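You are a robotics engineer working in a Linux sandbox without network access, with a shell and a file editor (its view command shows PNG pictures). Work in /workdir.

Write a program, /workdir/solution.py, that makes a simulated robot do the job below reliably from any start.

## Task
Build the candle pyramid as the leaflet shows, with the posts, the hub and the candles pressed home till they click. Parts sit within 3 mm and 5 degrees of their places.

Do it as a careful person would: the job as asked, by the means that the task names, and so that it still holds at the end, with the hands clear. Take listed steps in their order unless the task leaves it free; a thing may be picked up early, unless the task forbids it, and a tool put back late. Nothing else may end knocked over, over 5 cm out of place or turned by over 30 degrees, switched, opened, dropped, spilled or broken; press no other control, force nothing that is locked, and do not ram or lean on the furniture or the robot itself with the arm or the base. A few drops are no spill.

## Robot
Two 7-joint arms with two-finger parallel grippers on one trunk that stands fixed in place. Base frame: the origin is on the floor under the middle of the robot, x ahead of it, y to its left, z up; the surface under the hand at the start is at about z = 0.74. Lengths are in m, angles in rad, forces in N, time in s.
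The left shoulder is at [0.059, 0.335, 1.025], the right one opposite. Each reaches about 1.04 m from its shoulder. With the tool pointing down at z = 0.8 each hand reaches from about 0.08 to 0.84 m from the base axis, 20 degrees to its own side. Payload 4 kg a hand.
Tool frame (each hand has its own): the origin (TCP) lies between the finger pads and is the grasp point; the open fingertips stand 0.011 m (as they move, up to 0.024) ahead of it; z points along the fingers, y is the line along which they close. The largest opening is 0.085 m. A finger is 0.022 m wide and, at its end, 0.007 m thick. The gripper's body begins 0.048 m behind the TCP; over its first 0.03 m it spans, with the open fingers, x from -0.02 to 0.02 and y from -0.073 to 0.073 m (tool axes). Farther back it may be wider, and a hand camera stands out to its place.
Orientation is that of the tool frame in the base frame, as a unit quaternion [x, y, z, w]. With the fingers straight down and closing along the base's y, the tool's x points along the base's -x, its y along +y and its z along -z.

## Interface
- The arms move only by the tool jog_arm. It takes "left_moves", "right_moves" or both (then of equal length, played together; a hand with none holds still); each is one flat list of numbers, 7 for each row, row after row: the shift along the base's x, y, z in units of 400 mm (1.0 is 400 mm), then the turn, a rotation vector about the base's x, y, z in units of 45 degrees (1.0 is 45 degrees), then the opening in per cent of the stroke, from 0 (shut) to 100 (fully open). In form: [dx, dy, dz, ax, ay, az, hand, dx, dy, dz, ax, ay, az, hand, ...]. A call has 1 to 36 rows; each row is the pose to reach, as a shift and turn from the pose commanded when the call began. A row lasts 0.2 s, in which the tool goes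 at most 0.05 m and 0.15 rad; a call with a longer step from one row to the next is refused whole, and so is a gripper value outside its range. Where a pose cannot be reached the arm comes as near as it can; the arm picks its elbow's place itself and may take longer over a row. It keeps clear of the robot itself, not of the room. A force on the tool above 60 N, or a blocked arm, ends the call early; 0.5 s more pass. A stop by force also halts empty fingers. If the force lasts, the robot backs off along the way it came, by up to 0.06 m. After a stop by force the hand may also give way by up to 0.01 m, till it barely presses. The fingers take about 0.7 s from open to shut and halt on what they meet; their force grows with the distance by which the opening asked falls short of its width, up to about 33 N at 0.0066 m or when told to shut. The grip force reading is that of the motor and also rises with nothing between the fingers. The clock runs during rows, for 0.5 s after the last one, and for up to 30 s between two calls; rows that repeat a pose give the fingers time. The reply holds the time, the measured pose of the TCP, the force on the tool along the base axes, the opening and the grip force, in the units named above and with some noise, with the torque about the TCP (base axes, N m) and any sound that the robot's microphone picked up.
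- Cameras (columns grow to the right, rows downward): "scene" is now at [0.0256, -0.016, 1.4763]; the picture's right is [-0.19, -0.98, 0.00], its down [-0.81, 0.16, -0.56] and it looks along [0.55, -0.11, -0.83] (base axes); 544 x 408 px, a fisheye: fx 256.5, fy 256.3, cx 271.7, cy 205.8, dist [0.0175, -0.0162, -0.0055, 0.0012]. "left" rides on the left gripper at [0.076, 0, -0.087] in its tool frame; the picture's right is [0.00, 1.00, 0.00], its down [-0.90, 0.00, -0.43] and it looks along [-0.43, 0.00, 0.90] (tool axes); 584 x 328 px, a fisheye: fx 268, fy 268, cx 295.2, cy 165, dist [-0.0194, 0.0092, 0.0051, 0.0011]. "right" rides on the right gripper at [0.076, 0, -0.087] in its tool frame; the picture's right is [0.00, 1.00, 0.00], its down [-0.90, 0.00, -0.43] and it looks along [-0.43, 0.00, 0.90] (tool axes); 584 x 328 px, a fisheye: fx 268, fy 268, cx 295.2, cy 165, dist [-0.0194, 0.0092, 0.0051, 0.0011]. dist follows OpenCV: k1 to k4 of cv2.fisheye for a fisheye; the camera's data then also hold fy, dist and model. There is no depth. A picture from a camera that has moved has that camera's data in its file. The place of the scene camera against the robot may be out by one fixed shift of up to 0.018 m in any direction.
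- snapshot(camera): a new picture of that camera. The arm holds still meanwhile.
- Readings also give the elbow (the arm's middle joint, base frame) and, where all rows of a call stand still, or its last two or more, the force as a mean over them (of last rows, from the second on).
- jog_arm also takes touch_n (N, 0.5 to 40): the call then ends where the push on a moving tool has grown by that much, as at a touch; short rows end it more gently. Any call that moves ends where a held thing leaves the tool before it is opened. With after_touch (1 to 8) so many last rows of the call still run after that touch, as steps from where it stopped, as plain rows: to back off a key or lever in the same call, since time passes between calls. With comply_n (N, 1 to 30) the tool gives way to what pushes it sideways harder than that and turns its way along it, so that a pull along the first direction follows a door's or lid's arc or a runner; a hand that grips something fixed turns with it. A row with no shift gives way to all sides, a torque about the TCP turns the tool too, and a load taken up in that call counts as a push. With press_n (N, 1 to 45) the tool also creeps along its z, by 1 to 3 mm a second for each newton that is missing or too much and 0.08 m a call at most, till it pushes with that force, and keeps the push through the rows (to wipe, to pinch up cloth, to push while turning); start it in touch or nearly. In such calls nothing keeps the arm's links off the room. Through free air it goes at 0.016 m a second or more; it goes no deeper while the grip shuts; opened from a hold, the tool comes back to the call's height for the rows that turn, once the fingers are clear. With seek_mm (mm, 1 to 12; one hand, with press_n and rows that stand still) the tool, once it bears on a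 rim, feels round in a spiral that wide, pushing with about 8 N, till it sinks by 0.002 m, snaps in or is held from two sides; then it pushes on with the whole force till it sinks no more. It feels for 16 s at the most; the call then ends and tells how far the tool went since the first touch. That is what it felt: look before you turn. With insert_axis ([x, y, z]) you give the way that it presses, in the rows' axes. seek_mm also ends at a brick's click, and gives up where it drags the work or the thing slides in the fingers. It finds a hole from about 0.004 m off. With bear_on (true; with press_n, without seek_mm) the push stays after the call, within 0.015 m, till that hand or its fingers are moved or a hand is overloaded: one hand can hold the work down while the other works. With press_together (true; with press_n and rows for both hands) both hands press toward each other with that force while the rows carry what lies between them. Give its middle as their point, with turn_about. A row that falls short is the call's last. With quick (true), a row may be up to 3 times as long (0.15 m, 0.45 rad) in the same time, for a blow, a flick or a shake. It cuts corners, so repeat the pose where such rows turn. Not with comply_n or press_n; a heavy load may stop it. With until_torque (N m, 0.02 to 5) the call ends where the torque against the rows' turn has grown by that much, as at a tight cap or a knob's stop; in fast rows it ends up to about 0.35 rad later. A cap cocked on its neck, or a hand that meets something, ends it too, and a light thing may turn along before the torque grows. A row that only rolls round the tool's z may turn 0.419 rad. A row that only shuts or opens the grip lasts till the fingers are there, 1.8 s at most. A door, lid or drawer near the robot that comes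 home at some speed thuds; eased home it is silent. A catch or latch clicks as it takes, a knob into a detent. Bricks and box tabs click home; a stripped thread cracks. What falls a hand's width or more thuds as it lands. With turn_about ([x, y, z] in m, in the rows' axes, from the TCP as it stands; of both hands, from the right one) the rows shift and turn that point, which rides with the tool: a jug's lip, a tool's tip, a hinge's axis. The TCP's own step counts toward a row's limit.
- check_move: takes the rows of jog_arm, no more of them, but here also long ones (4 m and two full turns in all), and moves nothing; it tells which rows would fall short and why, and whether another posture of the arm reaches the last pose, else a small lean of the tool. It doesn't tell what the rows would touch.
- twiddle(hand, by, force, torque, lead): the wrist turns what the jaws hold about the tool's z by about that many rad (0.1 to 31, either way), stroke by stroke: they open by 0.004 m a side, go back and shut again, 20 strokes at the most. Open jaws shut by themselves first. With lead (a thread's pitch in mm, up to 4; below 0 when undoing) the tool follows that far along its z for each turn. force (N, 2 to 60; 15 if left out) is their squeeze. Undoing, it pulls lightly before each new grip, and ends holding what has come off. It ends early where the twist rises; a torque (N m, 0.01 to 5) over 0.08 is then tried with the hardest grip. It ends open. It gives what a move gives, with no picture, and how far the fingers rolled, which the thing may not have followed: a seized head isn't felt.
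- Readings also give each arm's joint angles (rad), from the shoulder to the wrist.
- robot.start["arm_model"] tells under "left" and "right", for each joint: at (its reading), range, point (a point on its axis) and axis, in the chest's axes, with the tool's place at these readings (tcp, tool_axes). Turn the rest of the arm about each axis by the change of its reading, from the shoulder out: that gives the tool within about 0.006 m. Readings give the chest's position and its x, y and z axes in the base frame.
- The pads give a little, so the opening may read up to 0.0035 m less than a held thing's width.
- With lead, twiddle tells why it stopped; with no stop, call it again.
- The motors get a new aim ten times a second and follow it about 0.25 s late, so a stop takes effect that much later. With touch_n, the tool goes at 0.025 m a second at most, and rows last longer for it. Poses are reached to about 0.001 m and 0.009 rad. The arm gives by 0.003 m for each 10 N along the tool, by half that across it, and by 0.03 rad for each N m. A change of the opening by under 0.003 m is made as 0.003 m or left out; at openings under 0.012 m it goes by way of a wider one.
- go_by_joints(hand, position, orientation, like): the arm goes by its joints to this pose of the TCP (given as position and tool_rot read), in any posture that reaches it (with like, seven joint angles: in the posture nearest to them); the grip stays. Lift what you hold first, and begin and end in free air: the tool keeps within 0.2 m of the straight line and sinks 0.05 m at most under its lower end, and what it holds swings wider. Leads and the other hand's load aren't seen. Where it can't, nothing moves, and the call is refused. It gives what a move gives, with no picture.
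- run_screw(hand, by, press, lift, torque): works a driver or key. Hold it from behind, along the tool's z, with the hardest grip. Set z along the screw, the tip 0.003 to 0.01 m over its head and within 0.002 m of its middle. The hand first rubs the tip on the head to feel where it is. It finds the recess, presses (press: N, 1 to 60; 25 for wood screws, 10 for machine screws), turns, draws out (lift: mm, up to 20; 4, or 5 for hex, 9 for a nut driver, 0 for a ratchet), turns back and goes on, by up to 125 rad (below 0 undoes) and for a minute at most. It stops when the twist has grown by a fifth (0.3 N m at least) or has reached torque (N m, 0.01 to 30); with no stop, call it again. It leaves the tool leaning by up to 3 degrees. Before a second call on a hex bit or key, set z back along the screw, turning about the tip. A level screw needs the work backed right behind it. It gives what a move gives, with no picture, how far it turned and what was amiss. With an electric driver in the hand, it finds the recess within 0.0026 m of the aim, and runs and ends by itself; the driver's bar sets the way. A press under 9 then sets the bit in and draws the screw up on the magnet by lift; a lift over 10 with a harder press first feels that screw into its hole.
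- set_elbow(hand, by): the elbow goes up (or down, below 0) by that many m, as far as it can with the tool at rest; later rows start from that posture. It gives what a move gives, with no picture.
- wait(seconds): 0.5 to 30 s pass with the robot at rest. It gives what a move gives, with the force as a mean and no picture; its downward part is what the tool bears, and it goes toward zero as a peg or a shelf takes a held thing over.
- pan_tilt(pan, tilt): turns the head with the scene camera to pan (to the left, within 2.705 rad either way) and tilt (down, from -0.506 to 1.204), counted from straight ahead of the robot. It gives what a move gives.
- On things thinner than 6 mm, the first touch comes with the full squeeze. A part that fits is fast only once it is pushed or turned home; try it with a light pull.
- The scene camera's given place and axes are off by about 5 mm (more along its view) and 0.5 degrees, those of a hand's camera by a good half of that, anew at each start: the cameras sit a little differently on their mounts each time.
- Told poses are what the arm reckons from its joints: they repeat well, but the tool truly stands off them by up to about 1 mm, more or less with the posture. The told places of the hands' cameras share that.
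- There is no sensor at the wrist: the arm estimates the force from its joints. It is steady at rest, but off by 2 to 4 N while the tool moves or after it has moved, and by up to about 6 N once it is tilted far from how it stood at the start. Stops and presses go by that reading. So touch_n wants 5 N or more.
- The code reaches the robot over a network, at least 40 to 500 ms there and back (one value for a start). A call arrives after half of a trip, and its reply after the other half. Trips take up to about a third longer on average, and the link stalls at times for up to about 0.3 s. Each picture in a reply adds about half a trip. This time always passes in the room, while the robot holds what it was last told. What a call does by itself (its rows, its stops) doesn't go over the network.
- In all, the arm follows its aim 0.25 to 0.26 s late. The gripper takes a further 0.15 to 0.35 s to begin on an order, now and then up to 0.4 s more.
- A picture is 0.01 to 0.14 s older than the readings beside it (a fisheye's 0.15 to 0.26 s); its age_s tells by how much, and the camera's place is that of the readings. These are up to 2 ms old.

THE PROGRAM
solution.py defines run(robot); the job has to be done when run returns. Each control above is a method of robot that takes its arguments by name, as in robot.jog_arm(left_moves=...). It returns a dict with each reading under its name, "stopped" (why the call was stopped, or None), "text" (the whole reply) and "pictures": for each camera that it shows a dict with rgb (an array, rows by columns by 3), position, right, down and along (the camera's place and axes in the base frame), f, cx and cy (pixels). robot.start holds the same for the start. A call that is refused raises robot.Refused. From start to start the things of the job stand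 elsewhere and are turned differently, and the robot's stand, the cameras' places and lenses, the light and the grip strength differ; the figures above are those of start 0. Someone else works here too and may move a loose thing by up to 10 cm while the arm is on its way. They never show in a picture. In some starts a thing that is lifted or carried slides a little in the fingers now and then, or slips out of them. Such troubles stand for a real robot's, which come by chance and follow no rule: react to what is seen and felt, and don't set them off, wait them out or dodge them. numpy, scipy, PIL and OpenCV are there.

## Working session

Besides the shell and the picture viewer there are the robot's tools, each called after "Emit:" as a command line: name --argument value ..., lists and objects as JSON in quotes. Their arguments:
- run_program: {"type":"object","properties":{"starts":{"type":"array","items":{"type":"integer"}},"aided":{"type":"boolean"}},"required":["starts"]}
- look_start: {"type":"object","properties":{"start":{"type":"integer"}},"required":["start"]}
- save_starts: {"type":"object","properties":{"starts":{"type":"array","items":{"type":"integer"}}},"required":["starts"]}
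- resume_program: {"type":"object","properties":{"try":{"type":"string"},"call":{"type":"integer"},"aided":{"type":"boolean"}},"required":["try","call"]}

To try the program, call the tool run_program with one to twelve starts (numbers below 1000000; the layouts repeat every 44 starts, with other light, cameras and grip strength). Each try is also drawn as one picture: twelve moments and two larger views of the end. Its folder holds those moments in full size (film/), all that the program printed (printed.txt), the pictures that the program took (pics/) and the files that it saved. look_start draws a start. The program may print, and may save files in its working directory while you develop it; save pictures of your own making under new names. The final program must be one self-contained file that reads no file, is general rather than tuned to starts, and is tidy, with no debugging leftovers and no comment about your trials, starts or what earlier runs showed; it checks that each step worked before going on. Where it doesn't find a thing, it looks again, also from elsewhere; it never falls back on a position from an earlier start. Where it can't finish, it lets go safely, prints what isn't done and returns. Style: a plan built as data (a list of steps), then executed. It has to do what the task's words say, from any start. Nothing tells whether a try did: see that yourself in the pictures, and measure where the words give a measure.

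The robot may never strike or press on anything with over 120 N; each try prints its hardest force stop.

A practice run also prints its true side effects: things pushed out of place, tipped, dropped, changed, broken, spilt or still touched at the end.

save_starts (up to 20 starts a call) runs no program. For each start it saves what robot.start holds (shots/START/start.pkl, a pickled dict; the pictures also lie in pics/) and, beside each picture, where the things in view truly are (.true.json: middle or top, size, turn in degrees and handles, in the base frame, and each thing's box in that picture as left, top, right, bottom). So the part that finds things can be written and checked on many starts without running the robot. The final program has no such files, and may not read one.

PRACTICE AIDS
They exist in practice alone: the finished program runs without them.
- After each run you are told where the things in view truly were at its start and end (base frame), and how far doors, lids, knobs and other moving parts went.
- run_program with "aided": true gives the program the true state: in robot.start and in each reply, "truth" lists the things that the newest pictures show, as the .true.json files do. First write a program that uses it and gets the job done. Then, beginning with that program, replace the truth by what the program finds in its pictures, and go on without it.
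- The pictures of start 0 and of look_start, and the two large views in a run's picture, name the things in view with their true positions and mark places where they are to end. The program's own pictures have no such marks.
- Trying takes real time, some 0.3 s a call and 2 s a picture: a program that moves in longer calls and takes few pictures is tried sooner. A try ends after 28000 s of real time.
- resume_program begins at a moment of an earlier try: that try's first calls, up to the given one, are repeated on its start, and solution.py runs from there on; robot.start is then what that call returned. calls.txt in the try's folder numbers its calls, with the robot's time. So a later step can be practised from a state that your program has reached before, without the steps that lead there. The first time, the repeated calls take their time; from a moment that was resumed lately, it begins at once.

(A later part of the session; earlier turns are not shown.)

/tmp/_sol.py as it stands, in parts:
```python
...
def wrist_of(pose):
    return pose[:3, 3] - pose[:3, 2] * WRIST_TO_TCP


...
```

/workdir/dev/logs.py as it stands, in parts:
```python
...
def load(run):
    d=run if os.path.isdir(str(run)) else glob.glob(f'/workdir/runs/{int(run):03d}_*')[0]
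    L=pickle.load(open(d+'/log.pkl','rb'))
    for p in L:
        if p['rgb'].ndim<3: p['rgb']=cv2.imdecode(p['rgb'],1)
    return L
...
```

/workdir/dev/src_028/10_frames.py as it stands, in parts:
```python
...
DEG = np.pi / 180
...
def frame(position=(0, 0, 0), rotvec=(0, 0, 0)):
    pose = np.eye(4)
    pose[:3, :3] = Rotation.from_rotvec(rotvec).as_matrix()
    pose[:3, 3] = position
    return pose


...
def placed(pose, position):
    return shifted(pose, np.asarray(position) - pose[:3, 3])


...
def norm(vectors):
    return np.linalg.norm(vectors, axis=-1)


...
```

```bash
cd /workdir/dev; cat src/75_grips.py
```

```text
# ---------------------------------------------------------------- ways to hold the parts

# The tool stands at pose in the part's frame, and ends at end in the frame of the place that the part goes to.
Grip = namedtuple("Grip", "pose width cost end")
Hold = namedtuple("Hold", "grips spins")
# Grips that lay a part on the mat, how it then lies, and the grips with which it is taken from there.
Detour = namedtuple("Detour", "grips lying then")
ROUND = np.arange(24) * 15 * DEG
EITHER_WAY = (0, 12, -12, 24, -24, 36, -36)
STAND_OFF = 55 * MM     # the hand comes straight at a part from this far
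LIFT = 32 * MM          # and lifts it straight by this much
RELEASE = 8 * MM        # the fingers let go by this much


def grips(pinch, width, depths, pitches, yaws=(0,), roll=0, cost=0):
    """Ways to grip a part; the fingertips reach so deep past the point that they pinch."""
    poses = [(frame(np.multiply(pinch, MM)) @ spin(-roll * DEG, 0) @ tool_down(yaw * DEG, pitch * DEG)
              @ frame(UP * (depth * MM - TIP_CLOSED)), cost + 0.25 * (depths[0] - depth) + (pitch / 35) ** 2)
             for depth, pitch, yaw in product(depths, pitches, yaws)]
    return [Grip(pose, width * MM, cost, pose) for pose, cost in poses]


def shallow(pinch, width, depth, pitches):
    """Grips just over a level face; the lowest corners of the fingertips reach so deep under the pinch."""
    return [grips(pinch, width, [(depth - 11 * abs(np.sin(pitch * DEG))) / np.cos(pitch * DEG)], [pitch])[0]
            for pitch in pitches]


def by_knob(pitch):
    """A grip on the ball of the hub; slanting fingers take it with their lower corners, to reach past its middle."""
    aside = np.interp(pitch, (0, 12, 24, 36), (0, 1.8, 5.4, 6.1))
    grip = grips((0, 0, 27), 17.6, [5.5 if pitch else 7], [pitch])[0]
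    pose = grip.pose @ frame((-aside * MM, 0, 0))
    return grip._replace(pose=pose, end=pose)


def by_root(x, z, width, depths, pitches, roll=0, cost=0):
    """Grips on the root of a vane; fingers that lean over its blade stand farther from that."""
    return [grip for pitch, (yaw, sign) in product(pitches, ((0, -1), (180, 1)))
            for grip in grips((x - max(sign * pitch, 0) / 8, 0, z), width, depths, [pitch], [yaw], roll, cost)]


def righting(z, width, depths):
    """Slanting grips, which take a round part from its side and let it stand."""
    return grips((0, 0, z), width, depths, (45, -45, 52, -52, 60, -60, 68), cost=4)


HOLDS = {
    "spindle": Hold(grips((0, 0, 172), 7.6, [20], (0, 15, 30, 45)) + righting(105, 13, [12, 6]), ROUND),
    "snowman": Hold(grips((0, 0, 38), 18, [9], (0, 15, 30, 42)) + righting(20, 23, [5, 3]), ROUND),
    "tree": Hold(grips((0, 0, 21.2), 20.8, [7, 4], (0, 15, 30, 42)) + righting(23, 20.8, [4, 2.5]), ROUND),
    "post": Hold(grips((0, 0, 141), 20, [15], (0, 15, 30, 42)) + righting(140, 20, [4, 2.5, 1]), ROUND),
    "beam": Hold(shallow((0, 0, 6), 26, 4.3, EITHER_WAY + (46, -46, -54, -62)), (0, np.pi)),
    "candle": Hold(grips((0, 0, 58), 13.8, [14, 8, 3], (0, 4, -4, -8, 15, 30, 42)) + righting(52, 13.8, [2, 0, -1.5, -3]), ROUND),
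    "hub": Hold([by_knob(pitch) for pitch in (0, 12, 24, 36)], ROUND),
    "vane": Hold(by_root(11, 6.5, 11.8, [4, 2, 0], EITHER_WAY), (0,)),
}
# Where a round part that lies on its side is gripped to carry it as it lies: heights and widths.
WAISTS = {"spindle": [(70, 13), (105, 13)], "post": [(85, 16.8), (55, 18.6), (112, 15.3)],
          "candle": [(37, 13.8), (16, 13.8), (54, 13.8)], "snowman": [(17.7, 23)], "tree": [(23, 20.8), (6, 24)]}


def laying(name, some, pitch=0, roll=0):
    """The grips, ending with the part in that attitude on the mat, or as near to it as the fingers allow."""
    shape, attitude, laid = KINDS[name].shape, spin(pitch * DEG, 1) @ spin(roll * DEG, 0), []
    lowest = carry(attitude, shape.skin)[:, 2].min()
    for grip in some:
        fingers = carry(attitude @ grip.pose, finger_shape(round((grip.width + RELEASE) / MM)).corners)
        drop = max(lowest - fingers[:, 2].min() + 0.7 * MM, 0)
        end = shifted(attitude @ grip.pose, -np.append(carry(attitude, shape.middle)[:2], lowest - drop))
        laid.append(grip._replace(cost=grip.cost + 0.6 * drop / MM, end=end))
    return laid


def vane_detours():
    """A vane is laid flat, or from its back onto its side, or else only carried elsewhere."""
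    flat, nearly_flat, on_side, on_back = (11, -29.5), (9.5, -34), (-5.6, -77), (0, 167)
    pitches = (0, 8, -8, 16, -16, 30, -30, 45, -45)

    def pinch(x, width, depths, roll, cost):
        return grips((x, 0, 5.9), width, depths, pitches, (0, 180), roll, cost)

    by_faces = by_root(12, 5.9, 11.8, [4, 2, 0, -2], pitches) + pinch(-1, 11.8, [4, 2, 0, -2], 0, 1)
    by_edges = by_root(12, 5.9, 16.7, [4, 2], pitches, -45, 4) + pinch(-1, 16.7, [4, 2], -45, 5)
    by_peg = grips((0, 0, -10), 6.8, [3], (37, -37, 44, -44), (90, -90), 180)
    by_blade = pinch(45, 2, [0, -4], -120, 7) + pinch(70, 2, [0, -4, -8], -120, 7)
    from_below = by_root(12, 5.9, 11.8, [4, 2, 0], pitches, 180, 7) + pinch(16.5, 11.8, [2, 0], 90, 8)
    flatten = (laying("vane", by_faces + by_edges, *flat) + laying("vane", by_peg, -7, -88)
               + laying("vane", pinch(16.5, 11.8, [2, 0], -90, 2), *nearly_flat))
    tip_over = laying("vane", by_blade, *on_side)
    poses = [way.pose for way in KINDS["vane"].rests]
    return [Detour(flatten, poses[0], HOLDS["vane"].grips), Detour(tip_over, poses[1], flatten),
            Detour(laying("vane", from_below, *on_back), poses[2], flatten + tip_over)]


@lru_cache(maxsize=None)
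def detours(name):
    """The ways to lay down a part that cannot go straight to its seat."""
    if name == "vane":
        return vane_detours()
    ways, upright, usual = [], np.eye(4), HOLDS[name].grips
    if name not in ("spindle", "post"):
        ways.append(Detour(laying(name, usual), upright, usual))
    if name in WAISTS:
        some = [grip for (z, width), (sign, yaw) in product(WAISTS[name], ((1, 0), (-1, 180)))
                for grip in grips((0, 0, z), width, [8, 5, 2], sign * np.array([90, 75, 105, 60, 120]), [yaw])]
        ways.append(Detour(laying(name, some, ON_SIDE[name][1]), rest(FLAT, *ON_SIDE[name]).pose, usual))
    if name == "beam":
        some = [grip for x in (0, 35, -35) for grip in grips((x, 0, 6), 12, [2], EITHER_WAY, (0, 180), 90, abs(x) / 20)]
        ways.append(Detour(laying(name, some, roll=35), upright, usual))
    if name == "hub":
        some = grips((0, 0, 9), 75.2, [2], [-110, -125], [180]) + grips((0, 0, 9), 75.2, [2], [110, 125])
        ways.append(Detour(laying(name, some, 55), upright, usual))
    return ways


# ---------------------------------------------------------------- choosing a move

# The hand takes the part with the tool at grasp (in the part's frame) and brings it from origin to goal.
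Move = namedtuple("Move", "cost hand part grasp width opening origin goal grip", defaults=[None])


def backed(pose, distance=STAND_OFF):
    return pose @ frame(-UP * distance)


def pick_cost(room, pose, width):
    """The cost of the room at a grasp, and the opening to come in with."""
    if not np.isfinite(room.crowding(pose, width + 5 * MM)):
        return np.inf, None
    return cheapest([(cost, min(width + extra * MM, FULL_OPENING)) for cost, extra in ((0, 22), (0.4, 14), (1.2, 8), (2.5, 5))],
                    lambda opening: room.worst([backed(pose, back) for back in (0, 0.012, 0.03, 0.05)], opening))


def best_grasp(room, hand, pose, grip, spins):
    """The cost of taking a part at a pose with a grip, and the tool's pose for it."""
    poses = [pose @ spin(angle) @ grip.pose for angle in spins]
    return cheapest([(hand.effort(pose, backed(pose), shifted(pose, UP * LIFT)), pose) for pose in poses],
                    lambda pose: pick_cost(room, pose, grip.width)[0])


def best_setting(room, hand, poses, width, hover):
    """The cost of the easiest of some tool poses to come down to, and that pose."""
    return cheapest([(hand.effort(pose, shifted(pose, UP * hover)), pose) for pose in poses],
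                    lambda pose: room.worst([shifted(pose, UP * hover * k / 3) for k in range(4)], width + RELEASE))


def best_move(scene, parts, hold, goals, hover):
    """The easiest way to bring one of the parts down on one of the goals; None if there is none."""
    whole = Room(scene.bodies, TABLE_Z)
    rooms = {part: Room(scene.without(part), TABLE_Z) for part in parts}
    goal_room = rooms[parts[0]] if len(parts) == 1 else whole

    @lru_cache(maxsize=None)
    def setting(hand, i):
        return best_setting(goal_room, hand, [goal @ hold.grips[i].end for goal in goals], hold.grips[i].width, hover)

    @lru_cache(maxsize=None)
    def taking(hand, i, part):
        return best_grasp(rooms[part], hand, part.pose, hold.grips[i], hold.spins)

    def surcharge(option):
        cost = taking(*option)[0]
        return cost + setting(*option[:2])[0] if np.isfinite(cost) else cost

    options = [(grip.cost + scene.letdowns[hand, id(grip)], (hand, i, part))
               for hand, part in product(scene.hands, parts) for i, grip in enumerate(hold.grips)]
    for cost, (hand, i, part) in islice(ranked(options, surcharge), 8):
        start, end, width = taking(hand, i, part)[1], setting(hand, i)[1], hold.grips[i].width
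        grasp, opening = inverse(part.pose) @ start, pick_cost(rooms[part], start, width)[1]
        laden = hand.imagined(shifted(start, UP * LIFT), width, Body(part.name, part.shape, inverse(grasp)))
        if (whole.route(hand.imagined(hand.home, opening), backed(start))
                and rooms[part].route(laden, shifted(end, UP * hover))):
            return Move(cost, hand, part, grasp, width, opening, part.pose, end @ inverse(grasp), hold.grips[i])
    return None


def taking_cost(scene, vane):
    """How hard it is to lift a vane in any way and to put it back."""
    some = [grip._replace(end=grip.pose) for way in detours("vane") for grip in way.grips]
    move = best_move(scene, [vane], Hold(some, (0,)), [vane.pose], LIFT)
    return move.cost if move else np.inf


def foreseen(scene):
    """The scene with the room that the pyramid is going to take up."""
    future = copy.copy(scene)
    future.bodies = scene.bodies + [Body("pyramid", pyramid_shape(), scene.base.pose)]
    return future


def free_places(scene, parts, lying):
    """A few places on the mat with room for a part, the handiest first, each with the headings that fit."""
    shape, others = parts[0].shape, scene.without(*parts) if len(parts) == 1 else scene.bodies
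    cells = MAT_AREA[0] + CELL * np.indices((np.ptp(MAT_AREA, axis=0) / CELL).astype(int)).transpose(1, 2, 0)
    free = np.zeros(cells.shape[:2], np.uint8)
    cv2.fillConvexPoly(free, ((scene.table - MAT_AREA[0]) / CELL).astype(np.int32)[:, ::-1], 1)
    free = cv2.erode(free, np.ones((11, 11)))
    free[norm(cells - scene.base.middle[:2]) < (SWEEP + 0.03 if parts[0].name == "vane" else 0.1)] = 0
    for body in others:
        taken = ((body.points()[:, :2] - MAT_AREA[0]) / CELL).astype(np.int32)
        cv2.fillConvexPoly(free, cv2.convexHull(taken[:, ::-1].copy()), 0)
    space = cv2.distanceTransform(free, cv2.DIST_L2, 3) * CELL
    places = np.array(list(product(np.arange(0.3, 0.8, 0.02), np.arange(-0.54, 0.55, 0.02))))
    prints = np.array([carry(spin(yaw) @ lying, shape.skin[::5])[:, :2] for yaw in ROUND[::2]])
    under = ((places[:, None, None] + prints - MAT_AREA[0]) / CELL).astype(int)
    room = space[under[..., 0], under[..., 1]].min(2)
    costs = np.where(room.max(1) > 0.012, norm(places - (0.42, 0)) - 8 * np.minimum(room, 0.04).mean(1), np.inf)
    for _ in range(8):
        if np.isfinite(costs.min()):
            best = costs.argmin()
            costs[norm(places - places[best]) < 0.07] = np.inf
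            yield [frame((*places[best], TABLE_Z)) @ spin(yaw) for yaw in ROUND[::2][room[best] > 0.012]]


def best_detour(scene, parts, wanted=None):
    """The easiest way to lay one of the parts down on a free place, if possible so that both hands get at it.

    wanted holds the hands and grips with which it has to be taken from there, where not all will do.
    """
    later = foreseen(scene) if parts[0].name == "vane" else scene
    hold, room = HOLDS[parts[0].name], Room(later.without(*parts), TABLE_Z)

    def takers(pose, then):
        pairs = wanted or list(product(scene.hands, then))
        return sum(any(best_grasp(room, hand, pose, grip, hold.spins)[0] < 4 for user, grip in pairs if user is hand)
                   for hand in scene.hands)

    for some, lying, then in detours(parts[0].name):
        if any(np.isfinite(best_grasp(Room(scene.without(part), TABLE_Z), hand, part.pose, grip, hold.spins)[0])
               for part, hand, grip in product(parts, scene.hands, some)):
            lying = shifted(lying, -carry(lying, parts[0].shape.middle) * (1, 1, 0))
            places = list(free_places(scene, parts, lying))
            count = lru_cache(None)(lambda i, j: takers(places[i][j] @ lying, then))
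            for least, (i, goals) in product((2, 1), enumerate(places)):
                goals = [goal for j, goal in enumerate(goals) if count(i, j) >= least]
                if move := goals and best_move(scene, parts, Hold(some, hold.spins), goals, LIFT):
                    return move
    return None


def ridges(part):
    """Points on top of a lying part on which a fingertip can bear."""
    if part.name in WAISTS and lean(part.pose) > 45 * DEG:
        return [carry(part.pose, UP * z * MM) + UP * width / 2 * MM for z, width in WAISTS[part.name]]
    if part.name == "vane":
        blade_level = abs((part.pose @ spin(BLADE_ROLL, 0))[2, 2]) > 0.95
        spots = [(42, 2), (60, 2)] if blade_level else [(18, 7)]
        return [carry(part.pose, np.array([x, 0, 5.9]) * MM) + UP * rise * MM for x, rise in spots]
    points = part.points()
    top = points[points[:, 2] > points[:, 2].max() - 4 * MM]
    return [top[norm(top - top.mean(0)).argmin()]]


def best_drag(scene, part):
    """The hand, the tool's pose and the stroke that draw a part farthest into the open; None if there are none.

    A round part rolls half as far as the fingertips go, so these begin as far behind its ridge as they can.
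    """
    room, points, options = Room(scene.without(part), TABLE_Z), part.points(), []
    handle = points[norm(points - part.pose[:3, 3]) < 0.025] if part.name == "vane" else points
    shares = (0.25, 0.5) if part.name in WAISTS else (0.33, 0.67, 1)

    def openness(stroke):
        brink = np.mean([max(0.015 - inset(scene.table, point + stroke), 0) for point in points[::20]])
        return np.mean([room.tree.query(handle + stroke * share)[0].clip(0, 0.025) for share in shares]) - 2 * brink

    for yaw, behind in product(ROUND, np.array([19, 13, 9, 6, 4.5]) * MM):
        way = np.append(polar(1.0, yaw), 0)
        stroke = 2 * way * (behind - 1.5 * MM)
        gain = openness(stroke) - openness(NO_OFFSET)
        for ridge, roll, flip in product(ridges(part), (4, -4, 20, -20, 35, -35), (0, np.pi)):
            pose = placed(spin(yaw) @ spin(roll * DEG, 0) @ tool_down(flip), ridge + way * (11 * MM - behind))
            touch = pose @ frame((0, 7 * MM * np.sign(pose[2, 1]), -TIP_CLOSED))
            cost = sum(3 * (norm(touch[:3, 3] - place) < 5 * MM) for place in scene.dragged) - 1.5 * gain / MM
            options += [(cost + hand.effort(touch, shifted(touch, stroke + UP * LIFT)), (hand, touch, stroke))
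                        for hand in scene.hands if gain > 0]
    return cheapest(options, lambda option: room.worst([option[1], shifted(*option[1:])], 0))[1]


def swung(rotor, angle):
    """The motion of a rotor's turn."""
    return rotor.pose @ spin(angle) @ inverse(rotor.pose)


def best_turn(scene, rotor, angle):
    """The easiest way to turn the spindle, the hub by itself or a vane, or the base by the beam; else None."""
    handles = [body for body in scene.named("vane") + scene.named("beam") if body.carrier is rotor]
    rooms = {handle: Room(scene.without(handle), TABLE_Z) for handle in handles + [rotor] * (rotor.name in ROTORS)}
    still = Room([body for body in scene.without(rotor) if not body.rides_on(rotor)], TABLE_Z)
    swings = [swung(rotor, part) for part in np.linspace(0, angle, 7)]
    options = []
    for hand, handle in product(scene.hands, rooms):
        for grip, twist in product(*HOLDS[handle.name]):
            start = handle.pose @ spin(twist) @ grip.pose
            if hand.strain(start) < 1:
                arc = [swing @ start for swing in swings]
                if np.ptp([hand.posture(pose)[3] for pose in arc]) < np.pi:
                    cost = grip.cost + hand.effort(*arc, backed(arc[0]), backed(arc[-1]))
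                    options.append((cost, (hand, handle, start, grip.width)))

    def crowding(option):
        _, handle, start, width = option
        return max(pick_cost(rooms[handle], start, width)[0], still.worst([swing @ start for swing in swings], width))

    cost, best = cheapest(options, crowding)
    if best is None:
        return None
    hand, handle, start, width = best
    return Move(cost, hand, handle, inverse(handle.pose) @ start, width, pick_cost(rooms[handle], start, width)[1],
                handle.pose, swings[-1] @ handle.pose)
```

```bash
cd /workdir/dev; grep -h "out of reach, approached" ../runs/02[4-8]*/notes.txt | cut -c1-520 | head -20; python3 - <<'E'
import pickle,glob
s=pickle.load(open(glob.glob('/workdir/shots/*/start.pkl')[0],'rb'))
for k,v in s['arm_model']['left'].items(): print(k,v)
E
```

```text
[603|482|81]    mv r 24 [656.9 -41.5 914.4] err [ -2.1 -24.9  -0.1][ 48.2  18.2 -59.7] w 35.50 F [-0.1 -0.9  0.8] q [-0.2  1.2 -1.5  1.5 -1.5 -1.1  3.1]   right hand out of reach, approached as far as the arm can: row 12 (row 12: joint 7 at its end (1 is at the shoulder); short by 0.002 m and 0.105 rad)
[606|483|81]    mv r 23 [ 492.7 -279.1 1015.6] err [132.7 280.9 -84.4][0.  0.2 0. ] w 35.50 F [ 0.6  0.8 -0.1] q [-0.6  1.5 -2.5  2.1 -1.6 -2.   3.1]   right hand out of reach, approached as far as the arm can: row 11 (row 11: joint 6, 7 at its end (1 is at the shoulder); short by 0.024 m and 0.017 rad)
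[609|484|81]    mv r 24 [ 492.7 -276.5 1015.7] err [-128.6 -269.3   45.3][ 55.8   9.6 -90.2] w 35.50 F [ 1.2  1.  -0.5] q [-0.6  1.5 -2.5  2.1 -1.6 -2.   3.1]   right hand out of reach, approached as far as the arm can: row 3 (row 3: joint 6, 7 at its end (1 is at the shoulder); short by 0.015 m and 0.087 rad)
[610|485|81]    mv r 15 [ 486.7 -285.9 1018.8] err [126.7 274.1 -81.2][ 0.  -0.1 -0.3] w 35.50 F [0.8 0.6 0.4] q [-0.6  1.5 -2.5  2.1 -1.6 -2.   3.1]   right hand out of reach, approached as far as the arm can: row 3 (row 3: joint 6, 7 at its end (1 is at the shoulder); short by 0.024 m and 0.0 rad)
[612|487|81]    mv r 24 [ 486.6 -283.8 1017.8] err [-134.7 -276.6   47.4][ 55.5   9.5 -90. ] w 35.50 F [ 1.2 -0.4 -0.7] q [-0.6  1.5 -2.5  2.1 -1.6 -2.   3.1]   right hand out of reach, approached as far as the arm can: row 3 (row 3: joint 6, 7 at its end (1 is at the shoulder); short by 0.012 m and 0.087 rad)
[613|487|82]    mv r 14 [ 480.4 -292.5 1020.3] err [120.4 267.5 -79.7][-0.3 -0.6 -0.5] w 35.50 F [0.3 0.1 1.1] q [-0.6  1.4 -2.5  2.1 -1.7 -2.   3.1]   right hand out of reach, approached as far as the arm can: row 3 (row 3: joint 6, 7 at its end (1 is at the shoulder); short by 0.029 m and 0.0 rad)
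[616|488|82]    mv r 24 [ 480.4 -290.  1019.7] err [-140.9 -282.8   49.3][ 55.6   9.  -89.7] w 35.50 F [ 0.6 -0.2  0.8] q [-0.6  1.5 -2.5  2.1 -1.7 -2.   3.1]   right hand out of reach, approached as far as the arm can: row 3 (row 3: joint 6, 7 at its end (1 is at the shoulder); short by 0.013 m and 0.105 rad)
[617|489|82]    mv r 14 [ 475.9 -297.8 1021.9] err [115.9 262.2 -78.1][-0.2  0.  -0.3] w 35.50 F [1.2 0.  0.1] q [-0.7  1.4 -2.5  2.1 -1.7 -2.   3.1]   right hand out of reach, approached as far as the arm can: row 3 (row 3: joint 6, 7 at its end (1 is at the shoulder); short by 0.029 m and 0.0 rad)
[619|490|82]    mv r 24 [ 475.5 -295.2 1021.5] err [-145.8 -288.    51.1][ 55.7   8.4 -89.4] w 35.50 F [ 0.8 -0.3  0.8] q [-0.6  1.4 -2.5  2.1 -1.7 -2.   3.1]   right hand out of reach, approached as far as the arm can: row 3 (row 3: joint 6, 7 at its end (1 is at the shoulder); short by 0.014 m and 0.105 rad)
[620|491|82]    mv r 14 [ 468.9 -304.5 1024.9] err [108.9 255.5 -75.1][-0.5  0.  -0.5] w 35.50 F [ 0.3 -0.2 -0.2] q [-0.7  1.4 -2.5  2.1 -1.7 -2.   3.1]   right hand out of reach, approached as far as the arm can: row 3 (row 3: joint 6, 7 at its end (1 is at the shoulder); short by 0.026 m and 0.0 rad)
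[622|492|82]    mv r 24 [ 469.7 -302.3 1024.6] err [-151.6 -295.1   54.2][ 55.2   8.2 -89.4] w 35.50 F [ 0.9 -1.1 -0.2] q [-0.7  1.4 -2.5  2.1 -1.7 -2.   3.1]   right hand out of reach, approached as far as the arm can: row 3 (row 3: joint 6, 7 at its end (1 is at the shoulder); short by 0.014 m and 0.105 rad)
[624|493|82]    mv r 14 [ 463.  -311.1 1026.9] err [103.  248.9 -73.1][-0.3 -0.4 -0.4] w 35.50 F [ 1.5 -1.3  0.4] q [-0.7  1.4 -2.5  2.1 -1.7 -2.   3.1]   right hand out of reach, approached as far as the arm can: row 3 (row 3: joint 6, 7 at its end (1 is at the shoulder); short by 0.025 m and 0.0 rad)
[626|494|82]    mv r 24 [ 463.2 -308.3 1026.4] err [-158.1 -301.1   56. ][ 54.9   7.4 -89.2] w 35.50 F [ 1.4 -1.7  1.4] q [-0.7  1.4 -2.5  2.1 -1.7 -2.   3.1]   right hand out of reach, approached as far as the arm can: row 3 (row 3: joint 6, 7 at its end (1 is at the shoulder); short by 0.015 m and 0.105 rad)
[627|495|82]    mv r 14 [ 457.  -317.1 1028.3] err [ 97.  242.9 -71.7][ 0.  -0.  -0.4] w 35.50 F [2.7 0.1 1.3] q [-0.7  1.4 -2.6  2.1 -1.8 -2.   3.1]   right hand out of reach, approached as far as the arm can: row 3 (row 3: joint 6, 7 at its end (1 is at the shoulder); short by 0.025 m and 0.0 rad)
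[629|496|82]    mv r 24 [ 456.8 -314.8 1028.3] err [-164.5 -307.6   57.9][ 54.7   6.7 -88.9] w 35.50 F [1.  0.7 0.9] q [-0.7  1.4 -2.5  2.1 -1.8 -2.   3.1]   right hand out of reach, approached as far as the arm can: row 3 (row 3: joint 6, 7 at its end (1 is at the shoulder); short by 0.015 m and 0.105 rad)
[630|497|82]    mv r 13 [ 452.3 -322.1 1030.7] err [ 92.3 237.9 -69.3][ 0.1 -0.1 -0.5] w 35.50 F [ 1.9  1.  -0.1] q [-0.7  1.4 -2.6  2.1 -1.8 -2.   3.1]   right hand out of reach, approached as far as the arm can: row 3 (row 3: joint 6, 7 at its end (1 is at the shoulder); short by 0.03 m and 0.0 rad)
[632|497|82]    mv r 17 [ 451.  -322.4 1030.3] err [ 91.  237.6 -69.7][ 21.5 -23.9 -41.1] w 35.50 F [ 1.7  1.6 -0.1] q [-0.7  1.4 -2.6  2.1 -1.8 -2.   3.1]   right hand out of reach, approached as far as the arm can: row 3 (row 3: joint 6, 7 at its end (1 is at the shoulder); short by 0.023 m and 0.087 rad)
[1844|1653|214]    mv r 24 [662.1  -2.1 987.4] err [  4.1 -25.2   9.8][ 29.2   4.6 -23.9] w 29.60 F [ 1.8  0.1 -0.3] q [ 3.1 -1.1  1.6  1.3  1.5  1.4 -2.4]   right hand out of reach, approached as far as the arm can: row 18 (row 18: joint 1 at its end (1 is at the shoulder); short by 0.004 m and 0.087 rad) stops so far: 1, the hardest at 96 N
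[1844|1654|214]    mv r 10 [663.5  -3.3 999.5] err [   1.4   -1.2 -100.5][ 0.1  0.  -0.4] w 29.60 F [ 3.   0.2 -0.7] q [ 3.1 -1.   1.6  1.3  1.4  1.3 -2.4]   right hand out of reach, approached as far as the arm can: row 1 (row 1: joint 1 at its end (1 is at the shoulder); short by 0.011 m and 0.0 rad) stops so far: 1, the hardest at 96 N
[1589|2261|300]    mv l 12 [ 329.  -375.   818.5] err [2.1 2.7 0.6][-3.9  3.3  5.1] w 25.90 F [0.1 0.6 0.7] q [ 1.5  1.   0.2  1.1  0.5  0.7 -0.5]   left hand out of reach, approached as far as the arm can: row 8 (row 8: the arm would meet the other arm; short by 0.003 m and 0.122 rad)
at [2.39669, -0.77231, 1.39818, 1.49156, 0.77266, 1.74795, 2.24659]
range [[-3.05433, 3.05433], [-2.19911, 2.19911], [-3.05433, 3.05433], [0.03491, 2.53073], [-3.05433, 3.05433], [-2.04204, 2.04204], [-3.05433, 3.05433]]
point [[0.06, 0.33, -0.1284], [0.0636, 0.326, 0.0], [0.1759, 0.4209, 0.1507], [0.2798, 0.5182, 0.3058], [0.4041, 0.3559, 0.3469], [0.4693, 0.2745, 0.3655], [0.4691, 0.2743, 0.1981]]
axis [[0.0, 0.0, -1.0], [0.6779, -0.7351, 0.0], [0.513, 0.473, 0.7163], [0.6352, 0.3521, -0.6874], [0.6162, -0.7676, 0.1762], [0.7799, 0.6259, -0.0005], [-0.0004, -0.0003, -1.0]]
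slides [False, False, False, False, False, False, False]
tcp [0.469, 0.2743, 0.056]
tool_axes [[-1.0, -0.0005, 0.0004], [-0.0005, 1.0, -0.0003], [-0.0004, -0.0003, -1.0]]
```

```bash
cd /workdir/dev; cat src/10_frames.py; python3 build.py; python3 - <<'E'
from lib import *
P=frame((0.3269,-0.3777,0.818),Rotation.from_euler('ZYX',[-87.1,-20.3,-147.9],degrees=True).as_rotvec())
w=wrist_of(P); print(w.round(3).tolist(), norm(w[:2]-(0.059,-0.335)))
P=placed(frame(rotvec=np.array([-3.9,3.3,5.1])*DEG)@P,(0.329,-0.375,0.8185))
w=wrist_of(P); print(w.round(3).tolist(), norm(w[:2]-(0.059,-0.335)))
E
```

```text
"""Builds the candle pyramid of the leaflet with two arms and their hand cameras.

Every part is found by its colours, measured by fitting its outline to the
pictures, measured again in the fingers, set or pressed into its place and
then checked.  Lengths are in metres, except where shapes are drawn (mm).
"""
import copy
import heapq
from collections import Counter, namedtuple
from contextlib import suppress
from functools import lru_cache, partial
from itertools import islice, product

import cv2
import numpy as np
from scipy.spatial import cKDTree
from scipy.spatial.transform import Rotation

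MM = 0.001
DEG = np.pi / 180
UP = np.array([0.0, 0.0, 1.0])
NO_OFFSET = np.zeros(3)
TABLE_Z = 0.74


class Trouble(Exception):
    """A step did not go as it should."""


def ranked(options, surcharge):
    """Yields (cost, item) options by their cost with a surcharge, which is worked out only where it matters."""
    options = list(options)
    heap = sorted((cost, False, i) for i, (cost, _) in enumerate(options))
    while heap and np.isfinite(heap[0][0]):
        cost, final, i = heapq.heappop(heap)
        if final:
            yield cost, options[i][1]
        else:
            heapq.heappush(heap, (cost + surcharge(options[i][1]), True, i))


def cheapest(options, surcharge):
    return next(ranked(options, surcharge), (np.inf, None))


# ---------------------------------------------------------------- frames

def frame(position=(0, 0, 0), rotvec=(0, 0, 0)):
    pose = np.eye(4)
    pose[:3, :3] = Rotation.from_rotvec(rotvec).as_matrix()
    pose[:3, 3] = position
    return pose


def spin(angle, axis=2):
    """A turn about one of the three axes."""
    return frame(rotvec=np.eye(3)[axis] * angle)


def inverse(pose):
    return np.linalg.inv(pose)


def carry(pose, points):
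    return np.asarray(points) @ pose[:3, :3].T + pose[:3, 3]


def shifted(pose, by):
    return frame(by) @ pose


def placed(pose, position):
    return shifted(pose, np.asarray(position) - pose[:3, 3])


def turn_between(start, end):
    return Rotation.from_matrix(end[:3, :3] @ start[:3, :3].T).as_rotvec()


def gap(one, other):
    """The distance and the angle between two poses."""
    return norm(one[:3, 3] - other[:3, 3]), norm(turn_between(one, other))


def heading(pose):
    return np.arctan2(pose[1, 0], pose[0, 0])


def lean(pose):
    return np.arccos(np.clip(pose[2, 2], -1, 1))


def wrap(angle, period=2 * np.pi):
    return (angle + period / 2) % period - period / 2


def norm(vectors):
    return np.linalg.norm(vectors, axis=-1)


def unit(vectors):
    return vectors / (norm(vectors)[..., None] + 1e-12)


def polar(radius, angle):
    return np.stack([radius * np.cos(angle), radius * np.sin(angle)], -1)


def tool_down(yaw, pitch=0.0):
    """Fingers down.  The camera looks toward yaw; pitch swings the fingertips that way."""
    return spin(yaw) @ spin(np.pi - pitch, 1)


2449 lines
[0.158, -0.295, 1.064] 0.10674736128260333
[0.167, -0.29, 1.068] 0.11685676151346434
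```

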